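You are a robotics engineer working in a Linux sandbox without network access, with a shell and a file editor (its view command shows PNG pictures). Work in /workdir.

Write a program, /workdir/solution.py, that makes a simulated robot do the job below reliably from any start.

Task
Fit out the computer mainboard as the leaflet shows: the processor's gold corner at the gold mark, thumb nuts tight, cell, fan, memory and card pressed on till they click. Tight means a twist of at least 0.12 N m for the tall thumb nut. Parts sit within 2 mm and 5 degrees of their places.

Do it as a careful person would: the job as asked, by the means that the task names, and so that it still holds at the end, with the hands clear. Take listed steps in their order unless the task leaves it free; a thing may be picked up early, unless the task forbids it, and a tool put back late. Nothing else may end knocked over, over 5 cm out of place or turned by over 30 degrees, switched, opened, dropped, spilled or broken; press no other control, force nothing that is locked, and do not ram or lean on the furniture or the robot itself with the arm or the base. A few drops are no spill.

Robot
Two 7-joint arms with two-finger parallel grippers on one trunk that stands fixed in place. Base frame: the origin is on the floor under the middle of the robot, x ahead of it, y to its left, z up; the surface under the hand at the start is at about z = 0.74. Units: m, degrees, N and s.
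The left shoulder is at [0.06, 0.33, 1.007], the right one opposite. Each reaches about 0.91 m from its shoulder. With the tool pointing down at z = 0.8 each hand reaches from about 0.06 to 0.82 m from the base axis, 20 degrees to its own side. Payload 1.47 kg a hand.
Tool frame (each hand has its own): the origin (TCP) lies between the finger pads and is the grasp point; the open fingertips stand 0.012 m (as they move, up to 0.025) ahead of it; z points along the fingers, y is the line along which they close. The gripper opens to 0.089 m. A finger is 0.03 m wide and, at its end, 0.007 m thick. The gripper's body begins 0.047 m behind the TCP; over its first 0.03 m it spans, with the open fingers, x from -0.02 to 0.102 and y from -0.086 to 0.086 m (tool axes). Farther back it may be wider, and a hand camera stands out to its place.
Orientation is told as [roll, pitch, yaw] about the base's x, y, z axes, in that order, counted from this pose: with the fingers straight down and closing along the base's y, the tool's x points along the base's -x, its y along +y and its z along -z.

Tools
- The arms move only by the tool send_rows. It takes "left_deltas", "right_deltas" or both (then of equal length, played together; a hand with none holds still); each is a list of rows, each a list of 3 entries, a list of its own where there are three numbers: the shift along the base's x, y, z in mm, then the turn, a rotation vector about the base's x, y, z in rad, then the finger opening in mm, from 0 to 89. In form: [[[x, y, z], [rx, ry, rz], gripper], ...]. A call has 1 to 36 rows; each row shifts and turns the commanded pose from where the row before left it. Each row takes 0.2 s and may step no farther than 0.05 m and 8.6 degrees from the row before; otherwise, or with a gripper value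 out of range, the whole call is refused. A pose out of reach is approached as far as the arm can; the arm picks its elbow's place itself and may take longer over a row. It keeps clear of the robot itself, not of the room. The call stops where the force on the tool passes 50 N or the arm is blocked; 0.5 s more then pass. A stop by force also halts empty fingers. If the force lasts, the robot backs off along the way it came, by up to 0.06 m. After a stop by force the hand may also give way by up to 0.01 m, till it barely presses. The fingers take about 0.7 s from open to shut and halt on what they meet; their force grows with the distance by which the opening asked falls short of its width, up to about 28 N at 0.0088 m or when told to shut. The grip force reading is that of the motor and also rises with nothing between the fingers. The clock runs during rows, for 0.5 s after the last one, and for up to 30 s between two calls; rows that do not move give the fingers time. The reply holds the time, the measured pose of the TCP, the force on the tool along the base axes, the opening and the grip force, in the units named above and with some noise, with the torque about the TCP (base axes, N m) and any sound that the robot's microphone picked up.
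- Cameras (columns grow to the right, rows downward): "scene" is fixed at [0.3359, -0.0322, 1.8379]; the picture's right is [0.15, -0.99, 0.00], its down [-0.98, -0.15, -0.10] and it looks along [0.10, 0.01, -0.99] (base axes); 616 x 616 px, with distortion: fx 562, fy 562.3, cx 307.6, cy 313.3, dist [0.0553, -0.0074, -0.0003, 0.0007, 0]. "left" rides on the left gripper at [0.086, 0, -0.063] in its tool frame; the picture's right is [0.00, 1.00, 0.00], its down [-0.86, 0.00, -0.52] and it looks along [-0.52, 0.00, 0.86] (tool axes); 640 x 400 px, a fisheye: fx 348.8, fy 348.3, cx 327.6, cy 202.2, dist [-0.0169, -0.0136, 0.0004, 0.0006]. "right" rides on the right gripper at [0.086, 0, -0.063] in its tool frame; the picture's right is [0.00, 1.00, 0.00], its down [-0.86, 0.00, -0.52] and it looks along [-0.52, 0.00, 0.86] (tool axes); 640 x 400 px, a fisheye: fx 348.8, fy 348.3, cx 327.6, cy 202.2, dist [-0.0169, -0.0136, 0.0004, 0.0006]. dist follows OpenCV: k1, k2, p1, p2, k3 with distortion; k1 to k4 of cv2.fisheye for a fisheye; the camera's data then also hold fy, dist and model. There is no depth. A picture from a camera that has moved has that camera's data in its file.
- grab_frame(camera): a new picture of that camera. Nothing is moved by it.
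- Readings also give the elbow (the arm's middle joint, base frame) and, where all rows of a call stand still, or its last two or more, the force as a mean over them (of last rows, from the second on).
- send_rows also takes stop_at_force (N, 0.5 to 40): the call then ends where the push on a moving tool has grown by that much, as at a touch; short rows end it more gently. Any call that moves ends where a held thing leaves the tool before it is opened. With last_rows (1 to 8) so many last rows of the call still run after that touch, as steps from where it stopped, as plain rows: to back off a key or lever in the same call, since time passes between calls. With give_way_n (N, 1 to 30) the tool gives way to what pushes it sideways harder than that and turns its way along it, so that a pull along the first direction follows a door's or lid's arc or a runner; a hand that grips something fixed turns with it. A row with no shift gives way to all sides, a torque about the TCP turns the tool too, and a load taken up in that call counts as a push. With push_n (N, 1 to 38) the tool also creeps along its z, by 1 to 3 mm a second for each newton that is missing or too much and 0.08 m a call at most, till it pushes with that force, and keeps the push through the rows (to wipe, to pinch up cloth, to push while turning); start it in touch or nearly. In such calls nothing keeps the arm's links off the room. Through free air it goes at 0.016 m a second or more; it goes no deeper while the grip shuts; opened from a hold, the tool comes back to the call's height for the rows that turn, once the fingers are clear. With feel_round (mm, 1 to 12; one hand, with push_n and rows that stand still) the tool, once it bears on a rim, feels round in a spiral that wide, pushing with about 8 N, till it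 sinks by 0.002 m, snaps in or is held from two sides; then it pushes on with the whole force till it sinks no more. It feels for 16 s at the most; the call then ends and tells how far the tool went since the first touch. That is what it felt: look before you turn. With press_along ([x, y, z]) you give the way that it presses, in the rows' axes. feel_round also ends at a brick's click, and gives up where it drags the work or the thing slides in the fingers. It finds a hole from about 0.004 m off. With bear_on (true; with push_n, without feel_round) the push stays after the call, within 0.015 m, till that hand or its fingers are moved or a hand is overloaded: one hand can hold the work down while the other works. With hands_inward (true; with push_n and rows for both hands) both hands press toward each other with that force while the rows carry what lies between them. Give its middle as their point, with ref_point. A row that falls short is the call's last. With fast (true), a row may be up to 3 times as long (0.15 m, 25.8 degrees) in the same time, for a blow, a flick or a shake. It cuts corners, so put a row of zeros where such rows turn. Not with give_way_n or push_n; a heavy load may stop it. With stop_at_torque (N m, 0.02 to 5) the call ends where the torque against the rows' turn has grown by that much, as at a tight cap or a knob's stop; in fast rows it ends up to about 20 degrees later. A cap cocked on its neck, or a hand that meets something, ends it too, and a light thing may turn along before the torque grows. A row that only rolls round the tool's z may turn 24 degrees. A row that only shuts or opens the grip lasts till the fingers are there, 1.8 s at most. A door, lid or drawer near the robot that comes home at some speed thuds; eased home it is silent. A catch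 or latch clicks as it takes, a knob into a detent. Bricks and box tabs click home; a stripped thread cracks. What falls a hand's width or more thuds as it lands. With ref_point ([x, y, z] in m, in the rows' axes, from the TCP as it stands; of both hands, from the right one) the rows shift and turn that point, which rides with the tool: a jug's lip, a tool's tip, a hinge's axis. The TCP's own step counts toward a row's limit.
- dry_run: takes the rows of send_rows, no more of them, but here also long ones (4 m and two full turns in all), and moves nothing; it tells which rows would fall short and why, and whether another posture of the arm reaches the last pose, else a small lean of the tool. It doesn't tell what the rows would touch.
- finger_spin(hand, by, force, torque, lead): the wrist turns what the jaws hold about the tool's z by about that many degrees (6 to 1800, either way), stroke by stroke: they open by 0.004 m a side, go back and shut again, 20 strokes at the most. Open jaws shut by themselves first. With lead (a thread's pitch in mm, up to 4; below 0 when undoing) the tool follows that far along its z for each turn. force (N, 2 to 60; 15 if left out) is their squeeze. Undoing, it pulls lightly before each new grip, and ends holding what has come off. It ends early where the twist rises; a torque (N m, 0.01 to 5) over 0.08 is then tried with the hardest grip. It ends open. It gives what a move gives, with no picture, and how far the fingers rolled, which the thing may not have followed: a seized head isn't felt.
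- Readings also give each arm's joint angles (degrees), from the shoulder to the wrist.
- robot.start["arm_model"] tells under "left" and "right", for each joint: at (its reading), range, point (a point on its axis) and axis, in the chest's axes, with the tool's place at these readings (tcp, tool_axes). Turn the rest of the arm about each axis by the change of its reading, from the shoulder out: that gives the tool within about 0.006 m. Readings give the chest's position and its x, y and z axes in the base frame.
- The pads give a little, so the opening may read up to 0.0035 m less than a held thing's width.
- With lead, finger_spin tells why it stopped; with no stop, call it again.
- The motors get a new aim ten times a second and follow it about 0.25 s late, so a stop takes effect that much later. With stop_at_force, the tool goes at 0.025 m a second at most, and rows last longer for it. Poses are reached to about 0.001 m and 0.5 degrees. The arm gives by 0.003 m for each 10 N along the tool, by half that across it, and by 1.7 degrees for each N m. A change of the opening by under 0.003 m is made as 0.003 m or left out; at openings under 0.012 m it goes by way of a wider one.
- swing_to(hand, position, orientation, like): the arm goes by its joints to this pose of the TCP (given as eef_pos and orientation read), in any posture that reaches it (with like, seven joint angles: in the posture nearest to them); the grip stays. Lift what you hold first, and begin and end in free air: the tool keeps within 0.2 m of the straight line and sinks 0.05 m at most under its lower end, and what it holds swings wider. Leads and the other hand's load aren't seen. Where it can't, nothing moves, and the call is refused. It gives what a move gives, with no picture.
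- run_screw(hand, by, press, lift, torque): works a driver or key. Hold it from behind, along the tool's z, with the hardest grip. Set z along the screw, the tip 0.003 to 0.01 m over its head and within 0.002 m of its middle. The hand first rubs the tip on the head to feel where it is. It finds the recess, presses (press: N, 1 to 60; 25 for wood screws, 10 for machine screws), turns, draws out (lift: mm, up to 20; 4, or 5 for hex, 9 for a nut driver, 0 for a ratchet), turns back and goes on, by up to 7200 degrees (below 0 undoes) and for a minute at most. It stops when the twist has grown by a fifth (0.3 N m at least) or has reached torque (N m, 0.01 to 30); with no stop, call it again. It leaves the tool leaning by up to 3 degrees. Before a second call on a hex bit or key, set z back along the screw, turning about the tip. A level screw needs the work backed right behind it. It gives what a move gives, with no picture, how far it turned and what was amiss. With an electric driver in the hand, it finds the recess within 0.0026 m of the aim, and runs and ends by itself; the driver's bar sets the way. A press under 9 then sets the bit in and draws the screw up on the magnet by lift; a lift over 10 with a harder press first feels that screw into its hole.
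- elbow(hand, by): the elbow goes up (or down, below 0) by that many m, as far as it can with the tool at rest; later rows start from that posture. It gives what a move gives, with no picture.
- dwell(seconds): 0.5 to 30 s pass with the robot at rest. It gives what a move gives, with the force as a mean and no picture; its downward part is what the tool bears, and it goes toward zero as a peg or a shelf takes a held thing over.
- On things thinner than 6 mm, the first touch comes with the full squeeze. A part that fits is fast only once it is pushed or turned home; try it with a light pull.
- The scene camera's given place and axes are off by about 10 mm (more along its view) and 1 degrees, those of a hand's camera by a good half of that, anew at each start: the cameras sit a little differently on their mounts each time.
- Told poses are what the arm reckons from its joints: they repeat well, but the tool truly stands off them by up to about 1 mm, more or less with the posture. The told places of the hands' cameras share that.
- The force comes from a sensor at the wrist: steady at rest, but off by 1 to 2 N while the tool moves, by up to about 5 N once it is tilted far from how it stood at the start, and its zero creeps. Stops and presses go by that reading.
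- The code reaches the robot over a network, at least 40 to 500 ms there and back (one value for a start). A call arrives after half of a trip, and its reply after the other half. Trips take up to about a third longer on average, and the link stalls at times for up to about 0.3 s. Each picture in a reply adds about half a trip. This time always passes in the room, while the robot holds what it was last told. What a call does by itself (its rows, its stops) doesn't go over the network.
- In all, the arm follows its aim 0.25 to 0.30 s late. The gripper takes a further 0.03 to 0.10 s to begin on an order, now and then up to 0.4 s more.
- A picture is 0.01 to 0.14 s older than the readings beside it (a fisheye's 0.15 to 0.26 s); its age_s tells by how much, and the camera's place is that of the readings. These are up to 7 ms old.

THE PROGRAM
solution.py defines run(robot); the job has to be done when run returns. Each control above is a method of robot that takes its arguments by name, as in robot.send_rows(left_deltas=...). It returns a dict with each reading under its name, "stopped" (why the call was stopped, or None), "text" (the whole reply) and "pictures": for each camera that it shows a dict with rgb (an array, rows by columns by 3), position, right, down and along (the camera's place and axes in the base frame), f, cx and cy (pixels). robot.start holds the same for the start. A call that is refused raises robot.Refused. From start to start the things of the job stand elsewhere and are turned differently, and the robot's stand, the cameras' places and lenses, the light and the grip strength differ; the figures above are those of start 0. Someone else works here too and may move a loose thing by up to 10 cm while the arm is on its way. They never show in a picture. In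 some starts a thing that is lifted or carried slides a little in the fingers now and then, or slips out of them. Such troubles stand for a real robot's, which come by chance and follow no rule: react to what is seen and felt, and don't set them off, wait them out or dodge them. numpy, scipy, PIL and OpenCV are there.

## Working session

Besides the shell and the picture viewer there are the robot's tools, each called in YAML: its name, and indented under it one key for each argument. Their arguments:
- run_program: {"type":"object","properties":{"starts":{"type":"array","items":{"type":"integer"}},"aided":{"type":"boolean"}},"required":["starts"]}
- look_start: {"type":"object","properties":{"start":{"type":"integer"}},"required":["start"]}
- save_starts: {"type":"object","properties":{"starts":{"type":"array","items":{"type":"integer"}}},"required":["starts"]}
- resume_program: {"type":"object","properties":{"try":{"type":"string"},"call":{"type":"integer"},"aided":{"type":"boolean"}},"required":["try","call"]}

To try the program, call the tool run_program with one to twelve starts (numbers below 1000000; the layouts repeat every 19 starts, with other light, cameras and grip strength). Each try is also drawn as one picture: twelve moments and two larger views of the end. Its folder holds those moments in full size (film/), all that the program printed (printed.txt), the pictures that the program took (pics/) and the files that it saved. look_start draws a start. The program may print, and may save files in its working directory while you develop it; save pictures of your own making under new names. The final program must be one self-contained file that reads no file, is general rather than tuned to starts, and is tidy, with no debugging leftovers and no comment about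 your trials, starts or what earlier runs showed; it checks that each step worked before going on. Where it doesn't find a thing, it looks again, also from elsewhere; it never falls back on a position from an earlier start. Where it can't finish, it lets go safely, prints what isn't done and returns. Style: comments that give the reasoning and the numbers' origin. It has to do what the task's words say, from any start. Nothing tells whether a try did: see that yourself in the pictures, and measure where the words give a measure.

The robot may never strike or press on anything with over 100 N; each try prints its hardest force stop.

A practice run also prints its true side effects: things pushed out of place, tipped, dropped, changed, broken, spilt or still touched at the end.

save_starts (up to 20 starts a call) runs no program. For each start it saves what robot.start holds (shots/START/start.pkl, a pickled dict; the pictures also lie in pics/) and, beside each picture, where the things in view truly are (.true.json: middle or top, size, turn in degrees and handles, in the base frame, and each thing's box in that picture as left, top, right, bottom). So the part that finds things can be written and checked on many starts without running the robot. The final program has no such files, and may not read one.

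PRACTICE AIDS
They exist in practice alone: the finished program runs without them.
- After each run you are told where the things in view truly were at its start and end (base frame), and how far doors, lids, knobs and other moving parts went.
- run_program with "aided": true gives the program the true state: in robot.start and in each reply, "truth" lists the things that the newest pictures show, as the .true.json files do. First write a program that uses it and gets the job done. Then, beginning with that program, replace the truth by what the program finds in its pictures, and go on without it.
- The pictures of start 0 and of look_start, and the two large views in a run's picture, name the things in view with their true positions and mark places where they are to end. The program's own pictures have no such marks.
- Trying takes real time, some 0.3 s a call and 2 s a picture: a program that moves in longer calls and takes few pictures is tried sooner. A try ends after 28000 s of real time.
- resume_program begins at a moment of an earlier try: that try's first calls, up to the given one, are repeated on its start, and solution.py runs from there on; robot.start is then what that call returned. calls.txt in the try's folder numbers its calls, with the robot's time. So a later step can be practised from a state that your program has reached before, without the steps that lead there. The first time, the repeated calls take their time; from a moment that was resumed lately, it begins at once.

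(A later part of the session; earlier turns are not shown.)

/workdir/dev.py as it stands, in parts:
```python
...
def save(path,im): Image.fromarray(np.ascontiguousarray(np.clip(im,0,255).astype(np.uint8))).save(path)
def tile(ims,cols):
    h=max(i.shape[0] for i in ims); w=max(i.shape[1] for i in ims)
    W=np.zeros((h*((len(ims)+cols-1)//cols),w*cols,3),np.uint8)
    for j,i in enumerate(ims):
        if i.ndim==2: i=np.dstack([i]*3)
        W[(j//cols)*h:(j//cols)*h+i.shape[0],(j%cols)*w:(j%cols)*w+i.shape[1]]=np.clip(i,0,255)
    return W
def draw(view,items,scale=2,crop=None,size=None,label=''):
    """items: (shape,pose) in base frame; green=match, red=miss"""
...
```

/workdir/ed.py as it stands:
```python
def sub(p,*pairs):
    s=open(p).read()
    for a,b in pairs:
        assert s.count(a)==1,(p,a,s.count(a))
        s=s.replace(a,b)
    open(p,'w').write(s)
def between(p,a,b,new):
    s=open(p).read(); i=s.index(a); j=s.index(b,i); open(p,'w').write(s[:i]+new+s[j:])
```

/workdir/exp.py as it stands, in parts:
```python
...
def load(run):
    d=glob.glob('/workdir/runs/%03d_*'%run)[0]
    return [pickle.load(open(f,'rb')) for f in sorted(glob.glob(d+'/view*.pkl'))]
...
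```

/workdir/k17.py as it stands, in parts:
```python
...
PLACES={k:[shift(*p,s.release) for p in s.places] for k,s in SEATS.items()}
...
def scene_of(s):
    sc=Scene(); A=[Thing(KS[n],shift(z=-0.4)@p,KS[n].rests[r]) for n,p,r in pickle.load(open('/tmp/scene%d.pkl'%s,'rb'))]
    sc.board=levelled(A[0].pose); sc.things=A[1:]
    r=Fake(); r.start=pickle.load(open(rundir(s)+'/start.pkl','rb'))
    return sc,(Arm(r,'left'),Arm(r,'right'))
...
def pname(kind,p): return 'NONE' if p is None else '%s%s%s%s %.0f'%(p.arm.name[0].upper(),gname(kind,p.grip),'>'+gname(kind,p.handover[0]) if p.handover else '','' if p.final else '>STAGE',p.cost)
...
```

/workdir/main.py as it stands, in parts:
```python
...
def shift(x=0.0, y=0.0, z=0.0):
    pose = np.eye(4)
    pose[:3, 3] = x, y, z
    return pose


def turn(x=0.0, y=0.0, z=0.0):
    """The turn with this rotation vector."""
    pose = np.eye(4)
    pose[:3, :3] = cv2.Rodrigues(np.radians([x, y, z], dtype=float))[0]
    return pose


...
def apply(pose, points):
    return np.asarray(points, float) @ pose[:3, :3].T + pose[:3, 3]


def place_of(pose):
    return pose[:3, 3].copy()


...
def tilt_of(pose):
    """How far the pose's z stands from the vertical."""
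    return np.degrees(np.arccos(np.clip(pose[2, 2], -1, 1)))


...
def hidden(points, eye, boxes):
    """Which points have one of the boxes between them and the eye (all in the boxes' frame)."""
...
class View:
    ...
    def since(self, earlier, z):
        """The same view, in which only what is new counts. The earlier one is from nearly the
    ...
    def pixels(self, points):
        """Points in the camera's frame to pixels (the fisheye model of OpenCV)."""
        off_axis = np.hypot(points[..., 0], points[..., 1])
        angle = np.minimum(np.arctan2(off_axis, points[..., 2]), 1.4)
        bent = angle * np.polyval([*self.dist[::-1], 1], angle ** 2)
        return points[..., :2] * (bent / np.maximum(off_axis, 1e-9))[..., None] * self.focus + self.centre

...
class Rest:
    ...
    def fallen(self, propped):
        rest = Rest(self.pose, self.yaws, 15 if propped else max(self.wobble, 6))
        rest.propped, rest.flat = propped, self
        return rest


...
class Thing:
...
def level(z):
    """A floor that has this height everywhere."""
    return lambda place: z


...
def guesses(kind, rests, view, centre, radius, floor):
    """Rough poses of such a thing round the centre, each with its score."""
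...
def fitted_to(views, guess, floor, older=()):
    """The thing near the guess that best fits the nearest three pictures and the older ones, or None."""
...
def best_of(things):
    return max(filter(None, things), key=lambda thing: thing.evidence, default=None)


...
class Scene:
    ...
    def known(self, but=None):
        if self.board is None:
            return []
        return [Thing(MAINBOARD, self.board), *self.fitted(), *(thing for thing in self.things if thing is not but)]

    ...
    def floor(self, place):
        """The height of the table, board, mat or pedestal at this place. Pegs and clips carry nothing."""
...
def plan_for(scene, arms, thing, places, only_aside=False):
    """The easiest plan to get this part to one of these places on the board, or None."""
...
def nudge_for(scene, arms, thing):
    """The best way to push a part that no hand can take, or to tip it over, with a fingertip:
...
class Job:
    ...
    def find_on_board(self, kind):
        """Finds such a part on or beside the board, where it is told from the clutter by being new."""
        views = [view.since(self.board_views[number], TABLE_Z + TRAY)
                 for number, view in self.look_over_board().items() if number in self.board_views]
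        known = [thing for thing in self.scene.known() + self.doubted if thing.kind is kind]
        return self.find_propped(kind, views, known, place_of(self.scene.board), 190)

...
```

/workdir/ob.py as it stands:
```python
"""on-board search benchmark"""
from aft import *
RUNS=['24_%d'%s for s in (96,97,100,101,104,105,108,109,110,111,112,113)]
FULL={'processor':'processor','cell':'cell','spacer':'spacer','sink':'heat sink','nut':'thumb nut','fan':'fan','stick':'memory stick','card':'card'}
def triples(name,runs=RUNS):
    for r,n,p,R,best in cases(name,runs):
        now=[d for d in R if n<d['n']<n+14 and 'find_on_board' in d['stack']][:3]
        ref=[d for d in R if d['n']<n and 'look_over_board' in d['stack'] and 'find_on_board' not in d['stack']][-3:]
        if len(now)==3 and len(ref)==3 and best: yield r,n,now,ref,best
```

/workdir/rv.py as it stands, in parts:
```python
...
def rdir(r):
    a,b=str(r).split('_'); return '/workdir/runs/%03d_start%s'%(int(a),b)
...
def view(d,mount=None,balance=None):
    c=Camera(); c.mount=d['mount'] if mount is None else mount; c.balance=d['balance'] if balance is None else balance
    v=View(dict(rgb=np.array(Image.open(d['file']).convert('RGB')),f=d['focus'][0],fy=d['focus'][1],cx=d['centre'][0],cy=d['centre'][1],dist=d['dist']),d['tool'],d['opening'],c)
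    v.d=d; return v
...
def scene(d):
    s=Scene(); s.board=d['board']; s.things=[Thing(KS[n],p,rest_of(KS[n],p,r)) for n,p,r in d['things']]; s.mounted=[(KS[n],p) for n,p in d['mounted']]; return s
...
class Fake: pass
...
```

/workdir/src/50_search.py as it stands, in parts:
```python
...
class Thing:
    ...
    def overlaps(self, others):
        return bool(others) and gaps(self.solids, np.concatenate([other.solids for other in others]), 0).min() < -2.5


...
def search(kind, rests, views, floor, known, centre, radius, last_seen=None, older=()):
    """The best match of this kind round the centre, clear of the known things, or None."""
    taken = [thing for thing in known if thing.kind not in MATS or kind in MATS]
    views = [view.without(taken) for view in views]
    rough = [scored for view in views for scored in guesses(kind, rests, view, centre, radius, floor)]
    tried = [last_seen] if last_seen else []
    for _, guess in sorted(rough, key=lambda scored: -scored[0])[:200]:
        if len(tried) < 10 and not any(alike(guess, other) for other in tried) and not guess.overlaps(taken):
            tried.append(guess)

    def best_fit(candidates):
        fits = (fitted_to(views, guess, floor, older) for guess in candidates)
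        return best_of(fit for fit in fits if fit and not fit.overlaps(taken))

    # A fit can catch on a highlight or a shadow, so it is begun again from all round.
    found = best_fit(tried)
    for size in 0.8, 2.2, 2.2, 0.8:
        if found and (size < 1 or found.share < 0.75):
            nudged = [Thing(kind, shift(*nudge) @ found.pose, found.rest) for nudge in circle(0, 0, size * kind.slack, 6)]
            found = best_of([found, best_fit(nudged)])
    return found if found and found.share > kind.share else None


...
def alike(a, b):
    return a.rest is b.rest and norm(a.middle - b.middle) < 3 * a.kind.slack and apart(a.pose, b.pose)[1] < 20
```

```bash
cd /workdir && cat > ob2.py <<'E'
from ob import *
def job_for(r,d):
    f=Fake(); f.start=pickle.load(open(rdir(r)+'/start.pkl','rb')); j=Job(f); j.scene=scene(d); return j
def find(r,now,ref,kind):
    j=job_for(r,now[0]); j.board_views={i:view(d) for i,d in enumerate(ref)}; j.look_over_board=lambda:{i:view(d) for i,d in enumerate(now)}
    n=len(j.scene.things); ok=j.find_on_board(kind)
    return j,(j.scene.things[-1] if ok else None)
if __name__=='__main__':
  ims=[]
  for name in sys.argv[1:]:
    for r,n,now,ref,(d,t,c) in triples(name):
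        kind=KS[FULL[name]]; T=time.time(); j,s=find(r,now,ref,kind)
        b=apply(inv(d['board']),c).round()
        if s is None: print(name,r,n,'true',b,'tilt',t.get('tilt'),'NONE','%.0fs'%(time.time()-T),flush=True); continue
        print(name,r,n,'true',b,'tilt',t.get('tilt'),'err',(s.middle-c).round(1),'tilt %.0f'%tilt_of(s.pose),'share %.2f ev %.0f'%(s.share,s.evidence),'%.0fs'%(time.time()-T),flush=True)
        ims.append(draw(s.views[0],[(kind.shape,s.pose)],crop=20,size=200,label='%s %d'%(r,n)))
  save('v/ob_%s.png'%sys.argv[1],tile(ims,6))
E
(timeout 560 python ob2.py processor cell fan card > /tmp/o1.txt 2>&1 &); timeout 560 python ob2.py spacer nut stick; sleep 1; cat /tmp/o1.txt
```

```text
spacer 24_97 409 true [-111. -147.  -11.] tilt 0 err [-0.1 -0.5  0. ] tilt 0 share 0.97 ev 72 4s
spacer 24_97 458 true [-85. -17.   6.] tilt 0 err [0.1 0.3 0.2] tilt 0 share 0.93 ev 100 4s
spacer 24_101 227 true [35. 43.  6.] tilt 180 err [0.  1.1 0.4] tilt 0 share 0.89 ev 78 3s
spacer 24_104 185 true [149. -29. -10.] tilt 90 NONE 7s
spacer 24_105 196 true [-41.  72.   6.] tilt 90 err [-0.2  1.   3. ] tilt 72 share 0.73 ev 44 4s
spacer 24_105 244 true [ -77. -102.   -3.] tilt 0 err [-0.1 -0.6  4.2] tilt 3 share 0.91 ev 94 4s
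spacer 24_105 337 true [16.  8.  6.] tilt 90 err [ 0.7 -0.3  0.4] tilt 90 share 0.67 ev 40 4s
spacer 24_108 270 true [-50.  28.   6.] tilt 0 err [ 0.2 -0.5  0.2] tilt 0 share 0.91 ev 97 4s
spacer 24_108 318 true [-9. 69.  6.] tilt 90 NONE 3s
spacer 24_109 475 true [-16. -31.  14.] tilt 0 err [-0.3 -0.9  0.1] tilt 1 share 0.90 ev 96 3s
spacer 24_110 461 true [ -59. -133.  -10.] tilt 0 err [0.7 0.  0. ] tilt 0 share 0.94 ev 102 20s
spacer 24_110 538 true [-132.   18.   -9.] tilt 0 err [1.1 0.7 0. ] tilt 0 share 0.90 ev 95 21s
spacer 24_110 589 true [-67.  73.   6.] tilt 0 err [0.6 0.5 0.4] tilt 0 share 0.87 ev 61 20s
spacer 24_111 355 true [ 3. 67.  6.] tilt 90 err [0.1 0.3 0.4] tilt 90 share 0.78 ev 51 20s
spacer 24_112 343 true [-47.  74.   6.] tilt 180 err [-0.5 -0.1  0.2] tilt 0 share 0.93 ev 67 3s
spacer 24_112 391 true [-134.  -21.  -10.] tilt 180 err [-0.4 -0.   0.1] tilt 0 share 0.94 ev 103 3s
spacer 24_112 411 true [-47.  73.   6.] tilt 180 err [0.4 0.  0.1] tilt 0 share 0.92 ev 66 3s
nut 24_96 354 true [-114.   72.   -9.] tilt 83 err [0.4 0.6 0.3] tilt 84 share 0.58 ev 49 5s
nut 24_96 505 true [ -7. -63.  22.] tilt 180 err [0.4 0.3 1.3] tilt 180 share 0.88 ev 145 8s
nut 24_97 688 true [-135. -154.   -9.] tilt 82 err [-0.1  0.1 -0.3] tilt 83 share 0.75 ev 73 7s
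nut 24_97 864 true [-135. -153.   -8.] tilt 82 err [-0.3 -0.  -0. ] tilt 84 share 0.73 ev 71 24s
nut 24_97 954 true [27. 23.  7.] tilt 83 err [-190.5  -56.8  -15.7] tilt 83 share 0.53 ev 34 9s
nut 24_100 386 true [-12. -92.   7.] tilt 60 err [0.2 0.3 5. ] tilt 61 share 0.75 ev 58 40s
nut 24_101 566 true [-27. -24.   8.] tilt 82 err [-0.7  0.4 -0.4] tilt 84 share 0.51 ev 42 6s
nut 24_101 683 true [-27. -24.   8.] tilt 82 err [-2.9 -1.4  1. ] tilt 82 share 0.51 ev 42 23s
nut 24_104 554 true [-49.  92.  22.] tilt 0 err [0.8 0.  0.6] tilt 1 share 0.88 ev 58 4s
nut 24_104 682 true [ 53. -57.   7.] tilt 83 err [0.4 0.2 0.3] tilt 84 share 0.71 ev 56 5s
nut 24_108 561 true [-114.  -24.   -5.] tilt 96 err [0.6 1.2 0.4] tilt 87 share 0.57 ev 63 22s
nut 24_108 742 true [-67.  -4.  14.] tilt 83 err [ 1.2 -2.4 -1.8] tilt 81 share 0.44 ev 27 7s
nut 24_109 642 true [168. -16.  -6.] tilt 81 err [ 0.5 -0.2  0.2] tilt 82 share 0.57 ev 63 7s
nut 24_109 850 true [47. 44. 11.] tilt 78 err [-0.7 -0.7 -0.1] tilt 79 share 0.63 ev 70 12s
nut 24_111 3249 true [-30.  86.  10.] tilt 93 err [ 0.   0.7 -0.1] tilt 91 share 0.79 ev 69 14s
nut 24_111 3322 true [-154.  -18.   -8.] tilt 82 err [-0.1 -2.2 -1. ] tilt 84 share 0.69 ev 81 26s
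nut 24_112 526 true [-281.  134.   -8.] tilt 78 NONE 1s
nut 24_112 659 true [ -24. -106.   -0.] tilt 110 err [ 0.1 -0.1  4.7] tilt 113 share 0.71 ev 81 8s
nut 24_113 634 true [-2. 68. 19.] tilt 120 NONE 3s
stick 24_96 1350 true [-195. -189.  -13.] tilt 90 err [  77.4 -224.7   16.9] tilt 98 share 0.86 ev 147 11s
stick 24_97 1523 true [63.  4. 17.] tilt 7 NONE 3s
stick 24_100 899 true [-126.   71.  -13.] tilt 90 err [1.9 9.6 5.3] tilt 98 share 0.62 ev 129 24s
stick 24_104 971 true [47. 48. 20.] tilt 83 err [-0.4  0.1 -0.1] tilt 84 share 0.52 ev 115 26s
stick 24_108 1413 true [137. -47. -13.] tilt 90 err [ 0.4 -0.4  0.5] tilt 90 share 0.73 ev 205 40s
stick 24_109 1670 true [70. 18. 22.] tilt 16 err [0.6 0.3 2.5] tilt 19 share 0.57 ev 97 40s
stick 24_110 1095 true [52. -9. 12.] tilt 90 err [1.4 0.9 0.6] tilt 89 share 0.74 ev 224 30s
stick 24_111 4662 true [ 41. -15.  11.] tilt 82 err [-0.3  0.8  0.4] tilt 82 share 0.62 ev 156 15s
processor 24_109 105 true [-136.    7.  -13.] tilt 179 err [ 0.  -0.5 -0.7] tilt 180 share 0.83 ev 228 6s
processor 24_111 106 true [-38.   5.   7.] tilt 162 err [0.3 0.  0.8] tilt 163 share 0.52 ev 88 5s
processor 24_112 105 true [-89.  20.  23.] tilt 24 err [ 0.6  0.4 -0.6] tilt 24 share 0.69 ev 198 7s
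processor 24_113 106 true [-136.  -20.  -12.] tilt 173 err [ 0.1  0.4 -0. ] tilt 174 share 0.88 ev 251 13s
cell 24_100 141 true [111. -53.  -9.] tilt 32 err [ 1.1 -0.3  1.4] tilt 22 share 0.94 ev 44 10s
cell 24_101 158 true [-169.  -24.  -11.] tilt 0 err [-0.9  0.3 -0.5] tilt 0 share 0.99 ev 47 2s
cell 24_109 357 true [-158.  -13.  -10.] tilt 2 err [-0.3 -0.8 -0.5] tilt 0 share 1.00 ev 48 32s
cell 24_109 407 true [-57. -51.   5.] tilt 0 err [61.6 73.  -7.1] tilt 82 share 0.66 ev 24 15s
cell 24_110 141 true [-172.  -76.   -9.] tilt 0 err [ 0.8  0.1 -0.4] tilt 0 share 1.00 ev 48 14s
cell 24_112 184 true [-129.  -41.  -14.] tilt 0 err [0.4 1.  1.4] tilt 15 share 0.97 ev 46 11s
fan 24_96 916 true [45. 30. 12.] tilt 10 NONE 5s
fan 24_97 1347 true [173.  59.  -1.] tilt 9 err [ 0.  -0.8 -0.7] tilt 9 share 0.83 ev 157 6s
fan 24_109 1040 true [130.   8.  12.] tilt 90 err [-0.1 -1.1  0.2] tilt 90 share 0.69 ev 118 15s
fan 24_111 3444 true [157. -19.  -6.] tilt 176 err [-0.1 -0.2  0. ] tilt 176 share 0.82 ev 156 16s
fan 24_113 1129 true [139.  -3.   2.] tilt 15 err [1.1 0.7 3.8] tilt 15 share 0.64 ev 100 7s
card 24_100 1024 true [-83. -36.   2.] tilt 90 err [0.9 0.3 0.3] tilt 90 share 0.66 ev 151 12s
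card 24_101 1478 true [-34. -65.   9.] tilt 87 err [-0.7 -0.   0.1] tilt 86 share 0.60 ev 122 12s
card 24_104 1429 true [-205.  -29.   21.] tilt 176 NONE 6s
card 24_108 1601 true [  2. -68.  11.] tilt 90 err [ 0.2 -0.3 -0.6] tilt 89 share 0.59 ev 107 9s
```

```bash
cd /workdir && cat > ob3.py <<'E'
from ob2 import *
ims=[]
for name,r0,n0 in [('spacer','24_104',185),('spacer','24_108',318),('nut','24_113',634),('nut','24_97',954),('stick','24_97',1523),('fan','24_96',916),('stick','24_100',899),('cell','24_109',407)]:
    for r,n,now,ref,(d,t,c) in triples(name,[r0]):
        if n!=n0: continue
        kind=KS[FULL[name]]; s0=kind.share; kind.share=0.3; j,s=find(r,now,ref,kind); kind.share=s0
        print(name,r,n,None if s is None else ((s.middle-c).round(1),'tilt %.0f'%tilt_of(s.pose),'share %.2f ev %.0f'%(s.share,s.evidence)))
        for a,b in zip(now,ref):
            v=view(a).since(view(b),TABLE_Z+TRAY); x,y=v.pixels(apply(inv(v.pose),c)); z=3 if name in('spacer','cell') else 2 if name=='nut' else 1
            im=v.raw.copy(); im[cv2.morphologyEx(v.changed,cv2.MORPH_GRADIENT,np.ones((2,2)))>0]=(255,0,255)
            ims.append(lab(cv2.warpAffine(im,np.array([[z,0,100-z*x],[0,z,90-z*y]],float),(200,180),flags=cv2.INTER_CUBIC),'%s %d'%(r,n)))
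save('v/ob3.png',tile(ims,6))
E
python ob3.py
```

```text
spacer 24_104 185 (array([ 0. ,  0.5, -0.2]), 'tilt 90', 'share 0.65 ev 53')
spacer 24_108 318 (array([ 3. , -1.8,  0.4]), 'tilt 100', 'share 0.65 ev 36')
nut 24_113 634 (array([ 5.3, -3.1, -7.8]), 'tilt 88', 'share 0.39 ev 11')
nut 24_97 954 (array([-190.5,  -56.8,  -15.7]), 'tilt 83', 'share 0.53 ev 34')
stick 24_97 1523 None
fan 24_96 916 None
stick 24_100 899 (array([1.9, 9.6, 5.3]), 'tilt 98', 'share 0.62 ev 129')
cell 24_109 407 (array([61.6, 73. , -7.1]), 'tilt 82', 'share 0.66 ev 24')
```

View /workdir/v/ob3.png

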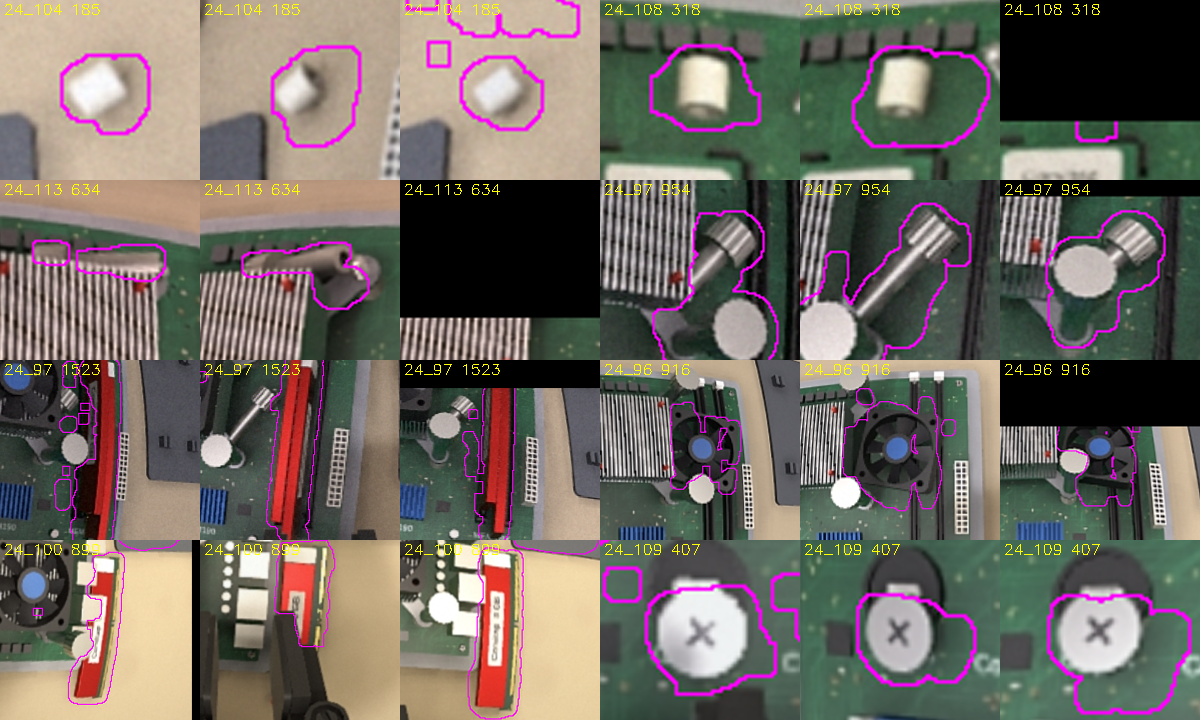

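```bash
cd /workdir && cat > ob4.py <<'E'
from ob2 import *
ims=[]
for name,r0,n0 in [('fan','24_96',916),('cell','24_109',407),('stick','24_97',1523)]:
    for r,n,now,ref,(d,t,c) in triples(name,[r0]):
        if n!=n0: continue
        kind=KS[FULL[name]]; j=job_for(r,now[0]); print([(x.kind.name,apply(inv(j.scene.board),x.middle).round()) for x in j.scene.known() if x.kind is kind], t)
        V=[view(a).since(view(b),TABLE_Z+TRAY) for a,b in zip(now,ref)]
        rest=kind.propped[0]
        for VV in V,[view(a) for a in now]:
            fits=[fitted_to(VV,Thing(kind,shift(*c)@turn(z=y)@shift(*-kind.middle),rest),level(0)) for y in range(0,kind.symmetry,10)]
            b=best_of(fits); print(name,b and ((b.middle-c).round(1),tilt_of(b.pose),b.share,b.evidence))
            if b: ims+=[draw(v,[(kind.shape,b.pose)],crop=10,size=200) for v in VV]
        for h in PERCHES:
            G=sorted([g for v in V for g in guesses(kind,kind.propped,v,place_of(j.scene.board),190,level(TABLE_Z+h))],key=lambda g:-g[0])
            print(h,[(round(s,2),(g.middle-c).round().tolist(),kind.propped.index(g.rest)) for s,g in G[:3]])
save('v/ob3.png',tile(ims,6))
E
python ob4.py
```

```text
[] {'name': 'square fan', 'centre': [0.649, -0.079, 0.769], 'size': [0.056, 0.056, 0.015], 'yaw': 78.0, 'tilt': 10, 'foot_top_z': [0.756, 0.782]}
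fan (array([-0.2,  0.4,  0. ]), np.float64(9.875131034430398), np.float64(0.3764481321413921), np.float64(13.237717660296738))
fan (array([-0.3,  0.5,  0.3]), np.float64(9.681114103924328), np.float64(0.46886455833817064), np.float64(39.57639912637862))
4 [(np.float64(0.63), [7.0, 23.0, 3.0], 2), (np.float64(0.63), [7.0, 19.0, 3.0], 2), (np.float64(0.63), [2.0, 23.0, 3.0], 2)]
16 [(np.float64(0.67), [2.0, 23.0, 15.0], 2), (np.float64(0.66), [2.0, 23.0, 15.0], 2), (np.float64(0.61), [2.0, 14.0, 15.0], 2)]
24 [(np.float64(0.63), [2.0, 23.0, 23.0], 2), (np.float64(0.59), [7.0, 28.0, 23.0], 2), (np.float64(0.57), [2.0, 23.0, 23.0], 2)]
34 [(np.float64(0.57), [2.0, 19.0, 33.0], 2), (np.float64(0.57), [-2.0, 14.0, 33.0], 2), (np.float64(0.57), [7.0, 28.0, 33.0], 2)]
46 [(np.float64(0.57), [2.0, 1.0, 45.0], 2), (np.float64(0.57), [-7.0, 1.0, 45.0], 2), (np.float64(0.54), [2.0, 28.0, 45.0], 2)]
58 [(np.float64(0.57), [-7.0, 10.0, 57.0], 2), (np.float64(0.55), [-2.0, 23.0, 57.0], 2), (np.float64(0.54), [-7.0, 19.0, 57.0], 2)]
72 [(np.float64(0.58), [-11.0, 10.0, 71.0], 2), (np.float64(0.57), [-11.0, 1.0, 71.0], 2), (np.float64(0.55), [-7.0, 19.0, 71.0], 2)]
[] {'name': 'coin cell', 'centre': [0.553, 0.166, 0.761], 'size': [0.02, 0.02, 0.003], 'yaw': 39.0, 'tilt': 0, 'foot_top_z': [0.759, 0.763]}
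cell (array([-0.3, -0.3, -0. ]), np.float64(0.5500173848084333), np.float64(0.852662724406683), np.float64(34.49573981084108))
cell (array([-0.2, -0.3,  0. ]), np.float64(0.69086936425884), np.float64(0.8988568535053532), np.float64(37.54455233135331))
4 [(np.float64(1.0), [22.0, 64.0, -7.0], 2), (np.float64(1.0), [22.0, 71.0, -7.0], 2), (np.float64(1.0), [22.0, 63.0, -7.0], 2)]
16 [(np.float64(1.0), [22.0, 62.0, 5.0], 2), (np.float64(1.0), [60.0, 62.0, 5.0], 2), (np.float64(1.0), [60.0, 73.0, 5.0], 2)]
24 [(np.float64(1.0), [22.0, 62.0, 13.0], 2), (np.float64(1.0), [58.0, 62.0, 13.0], 2), (np.float64(0.97), [58.0, 60.0, 13.0], 2)]
34 [(np.float64(1.0), [22.0, 60.0, 23.0], 2), (np.float64(1.0), [58.0, 58.0, 23.0], 2), (np.float64(0.98), [27.0, 62.0, 23.0], 2)]
46 [(np.float64(1.0), [22.0, 58.0, 35.0], 2), (np.float64(1.0), [56.0, 58.0, 35.0], 2), (np.float64(0.98), [27.0, 58.0, 35.0], 2)]
58 [(np.float64(1.0), [54.0, 55.0, 47.0], 2), (np.float64(0.99), [54.0, 53.0, 47.0], 2), (np.float64(0.98), [27.0, 55.0, 47.0], 2)]
72 [(np.float64(1.0), [51.0, 51.0, 61.0], 2), (np.float64(1.0), [51.0, 51.0, 61.0], 2), (np.float64(0.98), [27.0, 53.0, 61.0], 2)]
[('memory stick', array([54., 21., 18.]))] {'name': 'memory stick', 'centre': [0.68, -0.038, 0.773], 'size': [0.007, 0.133, 0.034], 'yaw': -96.0, 'tilt': 7, 'foot_top_z': [0.756, 0.79]}
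stick (array([-0. ,  3. ,  0.6]), np.float64(4.146127544518315), np.float64(0.3998345375280001), np.float64(32.89206717568803))
stick (array([-0. ,  3. ,  0.7]), np.float64(4.107821769568304), np.float64(0.4128792945706187), np.float64(38.95326844819081))
4 [(np.float64(0.68), [31.0, 1.0, -12.0], 0), (np.float64(0.64), [26.0, 10.0, -12.0], 0), (np.float64(0.63), [31.0, 1.0, -12.0], 0)]
16 [(np.float64(0.7), [26.0, 5.0, -0.0], 0), (np.float64(0.64), [26.0, 1.0, -0.0], 0), (np.float64(0.6), [26.0, 1.0, -0.0], 0)]
24 [(np.float64(0.68), [26.0, 5.0, 8.0], 0), (np.float64(0.62), [35.0, 5.0, 8.0], 0), (np.float64(0.62), [35.0, 1.0, 8.0], 0)]
34 [(np.float64(0.75), [22.0, 10.0, 18.0], 0), (np.float64(0.64), [-5.0, 5.0, 18.0], 0), (np.float64(0.62), [26.0, 5.0, 18.0], 0)]
46 [(np.float64(0.69), [-10.0, 5.0, 30.0], 0), (np.float64(0.63), [22.0, 10.0, 30.0], 0), (np.float64(0.62), [26.0, 10.0, 30.0], 0)]
58 [(np.float64(0.69), [-14.0, 5.0, 42.0], 0), (np.float64(0.65), [22.0, 1.0, 42.0], 0), (np.float64(0.59), [-5.0, 5.0, 42.0], 0)]
72 [(np.float64(0.62), [-19.0, 5.0, 56.0], 0), (np.float64(0.62), [-23.0, 1.0, 56.0], 0), (np.float64(0.6), [22.0, 1.0, 56.0], 0)]
```

```bash
cd /workdir && python - <<'E'
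from ed import *
sub('src/50_search.py',
("""    for _, guess in sorted(rough, key=lambda scored: -scored[0])[:200]:
        if len(tried) < 10 and not any(alike(guess, other) for other in tried) and not guess.overlaps(taken):
            tried.append(guess)
""","""    for rest in rests:  # each gets its turn, as a simple outline scores higher by chance
        enough = len(tried) + 4 + 6 // len(rests)
        for _, guess in sorted((scored for scored in rough if scored[1].rest is rest), key=lambda scored: -scored[0])[:200]:
            if len(tried) < enough and not any(alike(guess, other) for other in tried) and not guess.overlaps(taken):
                tried.append(guess)
"""),
("    return found if found and found.share > kind.share else None","    # What has fallen shows its plainer sides, and may be partly hidden.\n    return found if found and found.share > kind.share * (0.9 if found.rest.flat else 1) else None"))
E
(timeout 560 python ob2.py processor cell fan card > /tmp/o1.txt 2>&1 &); timeout 560 python ob2.py spacer nut | awk '{print}' > /tmp/o2.txt; sleep 1; cat /tmp/o1.txt /tmp/o2.txt | cut -c1-130 | python -c "
import sys,re
for l in sys.stdin:
    m=re.search(r'err \[(.*?)\]',l)
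    if not m or max(abs(float(x)) for x in m.group(1).split())>3 or int(l.split()[-1][:-1])>25: print(l,end='')
"
```

```text
cell 24_109 357 true [-158.  -13.  -10.] tilt 2 err [-0.3 -0.8 -0.5] tilt 0 share 1.00 ev 48 43s
fan 24_96 916 true [45. 30. 12.] tilt 10 NONE 8s
fan 24_113 1129 true [139.  -3.   2.] tilt 15 err [1.1 0.7 3.8] tilt 15 share 0.64 ev 100 8s
card 24_104 1429 true [-205.  -29.   21.] tilt 176 NONE 6s
spacer 24_105 244 true [ -77. -102.   -3.] tilt 0 err [-0.1 -0.6  4.2] tilt 3 share 0.91 ev 94 6s
spacer 24_110 461 true [ -59. -133.  -10.] tilt 0 err [0.7 0.  0. ] tilt 0 share 0.94 ev 102 26s
spacer 24_110 538 true [-132.   18.   -9.] tilt 0 err [1.1 0.7 0. ] tilt 0 share 0.90 ev 95 28s
spacer 24_110 589 true [-67.  73.   6.] tilt 0 err [0.6 0.5 0.4] tilt 0 share 0.87 ev 61 26s
spacer 24_111 355 true [ 3. 67.  6.] tilt 90 err [0.1 0.3 0.4] tilt 90 share 0.78 ev 51 27s
nut 24_97 864 true [-135. -153.   -8.] tilt 82 err [-0.3 -0.  -0. ] tilt 84 share 0.73 ev 71 29s
nut 24_97 954 true [27. 23.  7.] tilt 83 err [-190.5  -56.8  -15.7] tilt 83 share 0.53 ev 34 10s
nut 24_100 386 true [-12. -92.   7.] tilt 60 err [0.2 0.3 5. ] tilt 61 share 0.75 ev 58 40s
nut 24_111 3322 true [-154.  -18.   -8.] tilt 82 err [-0.1 -2.2 -1. ] tilt 84 share 0.69 ev 81 26s
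nut 24_112 526 true [-281.  134.   -8.] tilt 78 NONE 1s
nut 24_112 659 true [ -24. -106.   -0.] tilt 110 err [ 0.  -0.1  4.7] tilt 113 share 0.71 ev 81 9s
nut 24_113 634 true [-2. 68. 19.] tilt 120 err [ 5.3 -3.1 -7.8] tilt 88 share 0.39 ev 11 3s
```

```bash
cd /workdir && cat > p2.py <<'E'
# offline plans for toppled parts
from k17 import *
sc,arms=scene_of(1)
B=sc.board
def test(kind,ri,xy,yaw,z=None,label=''):
    rest=kind.fallen[ri]; p=apply(B,[*xy,0]); z=sc.floor(p) if z is None else B[2,3]+z
    t=Thing(kind,shift(*p[:2],z)@turn(z=yaw)@rest.pose,rest); sc.things.append(t); T=time.time()
    pl=plan_for(sc,arms,t,np.array(PLACES[kind])); txt=pname(kind,pl)
    if pl is None:
        n=nudge_for(sc,arms,t); txt+=' nudge '+('none' if n is None else '%s o%d %s->%s'%(n[0].name,n[1],apply(inv(B),place_of(n[2])).round(),apply(inv(B),place_of(n[3])).round()))
    sc.things.remove(t); print(kind.name,ri,xy,yaw,txt,'%.1fs'%(time.time()-T),flush=True)
if __name__=='__main__':
    for kind,ri in (PROCESSOR,1),(CELL,1),(CELL,2),(SPACER,1),(NUT,2),(FAN,1),(FAN,2),(STICK,1):
        for xy,yaw in ((-20,-190),10),((-145,10),50),((20,-10),100):
            test(kind,ri,xy,yaw)
    for xy in (-67,73),(-85,-19),(-73,20),(63,20),(30,-66): test(SPACER,0,xy,0)
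E
(python k17.py 0 1 2 3 4 5 6 7 8 9 10 11 12 13 14 15 16 17 18 > /tmp/k.txt 2>&1 &); python p2.py; sleep 20; cat /tmp/k.txt
```

```text
processor 1 (-20, -190) 10 RO37^0>S37^0>STAGE 9 0.9s
processor 1 (-145, 10) 50 LO37^0>S37^0>STAGE 13 0.3s
processor 1 (20, -10) 100 LM37^0>STAGE 22 15.7s
cell 1 (-20, -190) 10 LO20^0>S20^24>STAGE 11 0.3s
cell 1 (-145, 10) 50 LO20^0>S20^24>STAGE 11 0.2s
cell 1 (20, -10) 100 LO20^0>S20^24>STAGE 15 0.3s
cell 2 (-20, -190) 10 NONE nudge left o0 [ -20. -212.   18.]->[ -20. -180.   18.] 0.6s
cell 2 (-145, 10) 50 NONE nudge left o0 [-145.  -18.   22.]->[-145.   14.   22.] 0.6s
cell 2 (20, -10) 100 NONE nudge none 3.0s
spacer 1 (-20, -190) 10 LO12^0>F12^24 8 0.8s
spacer 1 (-145, 10) 50 LS12^0>STAGE 19 7.0s
spacer 1 (20, -10) 100 LS12^24>STAGE 22 7.2s
thumb nut 2 (-20, -190) 10 RO9^0>F17^0>STAGE 1 0.3s
thumb nut 2 (-145, 10) 50 LO9^0>F17^0>STAGE 1 0.2s
thumb nut 2 (20, -10) 100 LO9^0>F17^0>STAGE 2 0.2s
fan 1 (-20, -190) 10 RO55^0>F55^0>STAGE 1 0.2s
fan 1 (-145, 10) 50 LO55^0>F55^0>STAGE 7 0.1s
fan 1 (20, -10) 100 RO55^0>F55^0>STAGE 7 0.1s
fan 2 (-20, -190) 10 LO55^0>F55^0 1 0.1s
fan 2 (-145, 10) 50 LO55^0>F55^0 0 0.1s
fan 2 (20, -10) 100 LO55^0>F55^0 0 0.1s
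memory stick 1 (-20, -190) 10 LO33^0>F6^0 5 0.4s
memory stick 1 (-145, 10) 50 RO33^0>F6^0 9 1.0s
memory stick 1 (20, -10) 100 LO33^0>F6^0 9 0.4s
spacer 0 (-67, 73) 0 LM12^0>STAGE 18 2.0s
spacer 0 (-85, -19) 0 LM12^0>STAGE 11 1.5s
spacer 0 (-73, 20) 0 LM12^0>STAGE 22 1.6s
spacer 0 (63, 20) 0 LF12^0 9 0.6s
spacer 0 (30, -66) 0 LF12^0 11 0.6s
0  (15s)
1 b nut LS17^0>STAGE 11[669. 282.] LS17^0>STAGE 18[756.  76.] (29s)
```

```bash
cd /workdir && sleep 200; cat /tmp/k.txt; ps aux | grep k17 | head -3
```

```text
0  (15s)
1 b nut LS17^0>STAGE 11[669. 282.] LS17^0>STAGE 18[756.  76.] (29s)
2 pacer LF12^24 10[706. 182.]; b nut LO9^6>F17^0 10[721. 354.] LO9^0>F17^0 10[859. 255.] LS17^0>STAGE 13[722. 277.] (25s)
3 b nut LO9^14>F17^0 12[760. 193.] (12s)
4 b nut LS17^0>STAGE 12[676. 263.] LS17^0>STAGE 15[684. 323.] (25s)
5  (10s)
6 b nut LS17^0>STAGE 12[705. 448.] (18s)
7 b nut LS17^0>STAGE 14[732. 204.] (22s)
8 b nut LS17^24>STAGE 15[702. 255.] (17s)
9 stick RF6^0>STAGE 30[ 685. -101.] (13s)
10 pacer LF12^40 19[655. 253.]; b nut LO9^0>F17^0 10[821. 350.] LO9^24>F17^24 13[643. 365.] (11s)
11 b nut LS45^24>STAGE 24[807. 274.]; card RS27^0>STAGE 9[ 690. -293.] (17s)
12 b nut LS17^0>STAGE 17[683. 207.] (21s)
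13 b nut LS17^0>STAGE 17[563. 298.] (22s)
14  (11s)
agent     9378  0.0  0.0   4320  2652 ?        S    10:51   0:00 grep k17
```

```bash
cd /workdir && sleep 45; tail -4 /tmp/k.txt; echo '{"p":1,"board":0.7,"skip":true,"tighten":0,"order":[[["processor",1],["cell",1],["spacer",2]]]}' > inject.json; cat solution.py
```

```text
15 b nut LM9^0>STAGE 21[860. 212.] (20s)
16  (11s)
17 b nut LO9^0>F17^0 10[825. 387.] LO9^22>F17^0 11[737. 341.] (12s)
18 b nut LO9^14>F17^0 14[784. 361.]; card RS27^0>STAGE 11[ 813. -299.] (12s)
import sys; sys.path.insert(0,'/workdir')
from devrun import run
```

run_program:
  starts: [109,111,113,97]
  aided: true

```text
start 109: the program ran to its end; ended at 724 s after 354 calls; force stops 0; side effects: none; picture: runs/025_start109/film.png
truly, at the start (base frame, m): computer mainboard middle [0.602, 0.108, 0.761], turned -92.0 degrees; processor middle [0.56, 0.305, 0.753], turned -90.0 degrees; finned heat sink middle [0.487, -0.095, 0.759], turned -142.0 degrees; nylon spacer middle [0.47, 0.36, 0.746], turned -104.0 degrees; nylon spacer middle [0.759, 0.239, 0.746], turned 147.0 degrees; nylon spacer middle [0.472, 0.41, 0.746], turned -44.0 degrees; nylon spacer middle [0.448, 0.241, 0.746], turned 55.0 degrees; coin cell middle [0.56, 0.39, 0.753], turned -90.0 degrees; tall thumb nut middle [0.659, 0.414, 0.752], turned 128.0 degrees; tall thumb nut middle [0.8, 0.405, 0.747], turned 46.0 degrees; tall thumb nut middle [0.678, 0.339, 0.752], turned -149.0 degrees; tall thumb nut middle [0.713, 0.257, 0.75], turned -61.0 degrees; square fan middle [0.426, -0.237, 0.747], turned 29.0 degrees; memory stick middle [0.653, -0.048, 0.761], turned -82.0 degrees; memory stick middle [0.658, -0.09, 0.761], turned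 -82.0 degrees; network card middle [0.712, -0.113, 0.751], turned -176.0 degrees
truly, at the end (base frame, m): computer mainboard middle [0.602, 0.108, 0.761], turned -92.0 degrees; processor middle [0.635, 0.125, 0.762], turned -92.0 degrees; finned heat sink middle [0.487, -0.095, 0.759], turned -142.0 degrees; nylon spacer middle [0.596, 0.088, 0.762], turned 109.0 degrees; nylon spacer middle [0.73, 0.149, 0.746], turned -42.0 degrees; nylon spacer middle [0.671, 0.086, 0.762], turned -160.0 degrees; nylon spacer middle [0.572, 0.127, 0.77], turned 14.0 degrees; coin cell middle [0.562, 0.167, 0.759], turned 158.0 degrees; tall thumb nut middle [0.66, 0.415, 0.751], turned 63.0 degrees; tall thumb nut middle [0.8, 0.405, 0.747], turned 46.0 degrees; tall thumb nut middle [0.677, 0.34, 0.751], turned 146.0 degrees; tall thumb nut middle [0.716, 0.258, 0.75], turned 0.0 degrees; square fan middle [0.426, -0.237, 0.747], turned 29.0 degrees; memory stick middle [0.653, -0.048, 0.761], turned -82.0 degrees; memory stick middle [0.658, -0.09, 0.761], turned -82.0 degrees; network card middle [0.712, -0.113, 0.751], turned -176.0 degrees

start 111: the program ran to its end; ended at 941 s after 457 calls; force stops 0; side effects: none; picture: runs/025_start111/film.png
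truly, at the start (base frame, m): computer mainboard middle [0.605, 0.005, 0.761], turned -87.0 degrees; processor middle [0.457, 0.239, 0.753], turned -98.0 degrees; finned heat sink middle [0.453, -0.182, 0.759], turned -165.0 degrees; nylon spacer middle [0.758, 0.063, 0.746], turned -136.0 degrees; nylon spacer middle [0.592, 0.224, 0.75], turned -92.0 degrees; nylon spacer middle [0.759, -0.057, 0.746], turned -165.0 degrees; nylon spacer middle [0.563, 0.248, 0.75], turned -171.0 degrees; coin cell middle [0.469, 0.323, 0.753], turned -98.0 degrees; tall thumb nut middle [0.727, 0.304, 0.747], turned 142.0 degrees; tall thumb nut middle [0.639, 0.328, 0.75], turned -23.0 degrees; tall thumb nut middle [0.754, 0.172, 0.748], turned -57.0 degrees; tall thumb nut middle [0.666, 0.178, 0.748], turned 160.0 degrees; square fan middle [0.449, -0.295, 0.747], turned 54.0 degrees; memory stick middle [0.66, -0.191, 0.761], turned -85.0 degrees; memory stick middle [0.663, -0.233, 0.761], turned -85.0 degrees; network card middle [0.716, -0.299, 0.752], turned 57.0 degrees
truly, at the end (base frame, m): computer mainboard middle [0.605, 0.005, 0.761], turned -87.0 degrees; processor middle [0.621, 0.063, 0.763], turned -87.0 degrees; finned heat sink middle [0.453, -0.182, 0.759], turned -165.0 degrees; nylon spacer middle [0.738, 0.012, 0.746], turned 30.0 degrees; nylon spacer middle [0.601, -0.015, 0.762], turned 1.0 degrees; nylon spacer middle [0.676, -0.011, 0.762], turned -108.0 degrees; nylon spacer middle [0.588, 0.176, 0.75], turned 177.0 degrees; coin cell middle [0.56, 0.061, 0.759], turned -77.0 degrees; tall thumb nut middle [0.727, 0.304, 0.747], turned 142.0 degrees; tall thumb nut middle [0.639, 0.328, 0.75], turned -23.0 degrees; tall thumb nut middle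 [0.754, 0.172, 0.748], turned -57.0 degrees; tall thumb nut middle [0.666, 0.178, 0.748], turned 160.0 degrees; square fan middle [0.449, -0.295, 0.747], turned 54.0 degrees; memory stick middle [0.66, -0.191, 0.761], turned -85.0 degrees; memory stick middle [0.663, -0.233, 0.761], turned -85.0 degrees; network card middle [0.716, -0.299, 0.752], turned 57.0 degrees

start 113: the program ran to its end; ended at 710 s after 392 calls; force stops 0; side effects: none; picture: runs/025_start113/film.png
truly, at the start (base frame, m): computer mainboard middle [0.643, 0.056, 0.761], turned -94.0 degrees; processor middle [0.56, 0.255, 0.753], turned -90.0 degrees; finned heat sink middle [0.461, -0.171, 0.759], turned -163.0 degrees; nylon spacer middle [0.483, 0.421, 0.746], turned -123.0 degrees; nylon spacer middle [0.456, 0.249, 0.746], turned -30.0 degrees; nylon spacer middle [0.45, 0.145, 0.746], turned 86.0 degrees; nylon spacer middle [0.753, 0.245, 0.746], turned -159.0 degrees; coin cell middle [0.56, 0.34, 0.753], turned -90.0 degrees; tall thumb nut middle [0.784, 0.361, 0.748], turned 136.0 degrees; tall thumb nut middle [0.733, 0.31, 0.749], turned -164.0 degrees; tall thumb nut middle [0.696, 0.286, 0.766], turned 90.0 degrees; tall thumb nut middle [0.649, 0.259, 0.752], turned -76.0 degrees; square fan middle [0.418, -0.287, 0.747], turned 102.0 degrees; memory stick middle [0.683, -0.105, 0.761], turned -90.0 degrees; memory stick middle [0.683, -0.147, 0.761], turned -90.0 degrees; network card middle [0.814, -0.298, 0.748], turned -151.0 degrees
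truly, at the end (base frame, m): computer mainboard middle [0.643, 0.056, 0.761], turned -94.0 degrees; processor middle [0.676, 0.072, 0.762], turned -94.0 degrees; finned heat sink middle [0.461, -0.171, 0.759], turned -163.0 degrees; nylon spacer middle [0.631, 0.181, 0.746], turned -142.0 degrees; nylon spacer middle [0.641, 0.111, 0.762], turned -71.0 degrees; nylon spacer middle [0.526, 0.104, 0.746], turned 46.0 degrees; nylon spacer middle [0.637, 0.037, 0.762], turned 111.0 degrees; coin cell middle [0.605, 0.116, 0.759], turned 59.0 degrees; tall thumb nut middle [0.784, 0.361, 0.748], turned 136.0 degrees; tall thumb nut middle [0.733, 0.31, 0.749], turned 119.0 degrees; tall thumb nut middle [0.696, 0.286, 0.766], turned 90.0 degrees; tall thumb nut middle [0.651, 0.259, 0.751], turned -11.0 degrees; square fan middle [0.418, -0.287, 0.747], turned 102.0 degrees; memory stick middle [0.683, -0.105, 0.761], turned -90.0 degrees; memory stick middle [0.683, -0.147, 0.761], turned -90.0 degrees; network card middle [0.814, -0.298, 0.748], turned -151.0 degrees

start 97: the program ran to its end; ended at 1108 s after 554 calls; force stops 0; side effects: none; picture: runs/025_start97/film.png
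truly, at the start (base frame, m): computer mainboard middle [0.683, 0.025, 0.761], turned -96.0 degrees; processor middle [0.61, 0.205, 0.753], turned -90.0 degrees; finned heat sink middle [0.492, -0.107, 0.759], turned -65.0 degrees; nylon spacer middle [0.537, 0.298, 0.746], turned 118.0 degrees; nylon spacer middle [0.707, 0.18, 0.75], turned -42.0 degrees; nylon spacer middle [0.512, 0.179, 0.746], turned 74.0 degrees; nylon spacer middle [0.496, 0.04, 0.746], turned -16.0 degrees; coin cell middle [0.61, 0.29, 0.753], turned -90.0 degrees; tall thumb nut middle [0.719, 0.353, 0.752], turned -178.0 degrees; tall thumb nut middle [0.723, 0.276, 0.752], turned 45.0 degrees; tall thumb nut middle [0.86, 0.257, 0.747], turned -80.0 degrees; tall thumb nut middle [0.751, 0.174, 0.752], turned -19.0 degrees; square fan middle [0.595, -0.421, 0.747], turned 11.0 degrees; memory stick middle [0.739, -0.134, 0.761], turned -92.0 degrees; memory stick middle [0.738, -0.176, 0.761], turned -92.0 degrees; network card middle [0.725, -0.344, 0.75], turned 20.0 degrees
truly, at the end (base frame, m): computer mainboard middle [0.683, 0.025, 0.761], turned -96.0 degrees; processor middle [0.717, 0.039, 0.762], turned -96.0 degrees; finned heat sink middle [0.492, -0.107, 0.759], turned -65.0 degrees; nylon spacer middle [0.588, 0.25, 0.75], turned 131.0 degrees; nylon spacer middle [0.675, 0.006, 0.762], turned -119.0 degrees; nylon spacer middle [0.645, 0.086, 0.763], turned 137.0 degrees; nylon spacer middle [0.683, 0.081, 0.762], turned -52.0 degrees; coin cell middle [0.654, 0.111, 0.758], turned -161.0 degrees; tall thumb nut middle [0.719, 0.355, 0.751], turned 117.0 degrees; tall thumb nut middle [0.724, 0.275, 0.751], turned -20.0 degrees; tall thumb nut middle [0.86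, 0.257, 0.747], turned -80.0 degrees; tall thumb nut middle [0.75, 0.172, 0.751], turned -84.0 degrees; square fan middle [0.595, -0.421, 0.747], turned 11.0 degrees; memory stick middle [0.739, -0.134, 0.761], turned -92.0 degrees; memory stick middle [0.738, -0.176, 0.761], turned -92.0 degrees; network card middle [0.725, -0.344, 0.75], turned 20.0 degrees
```

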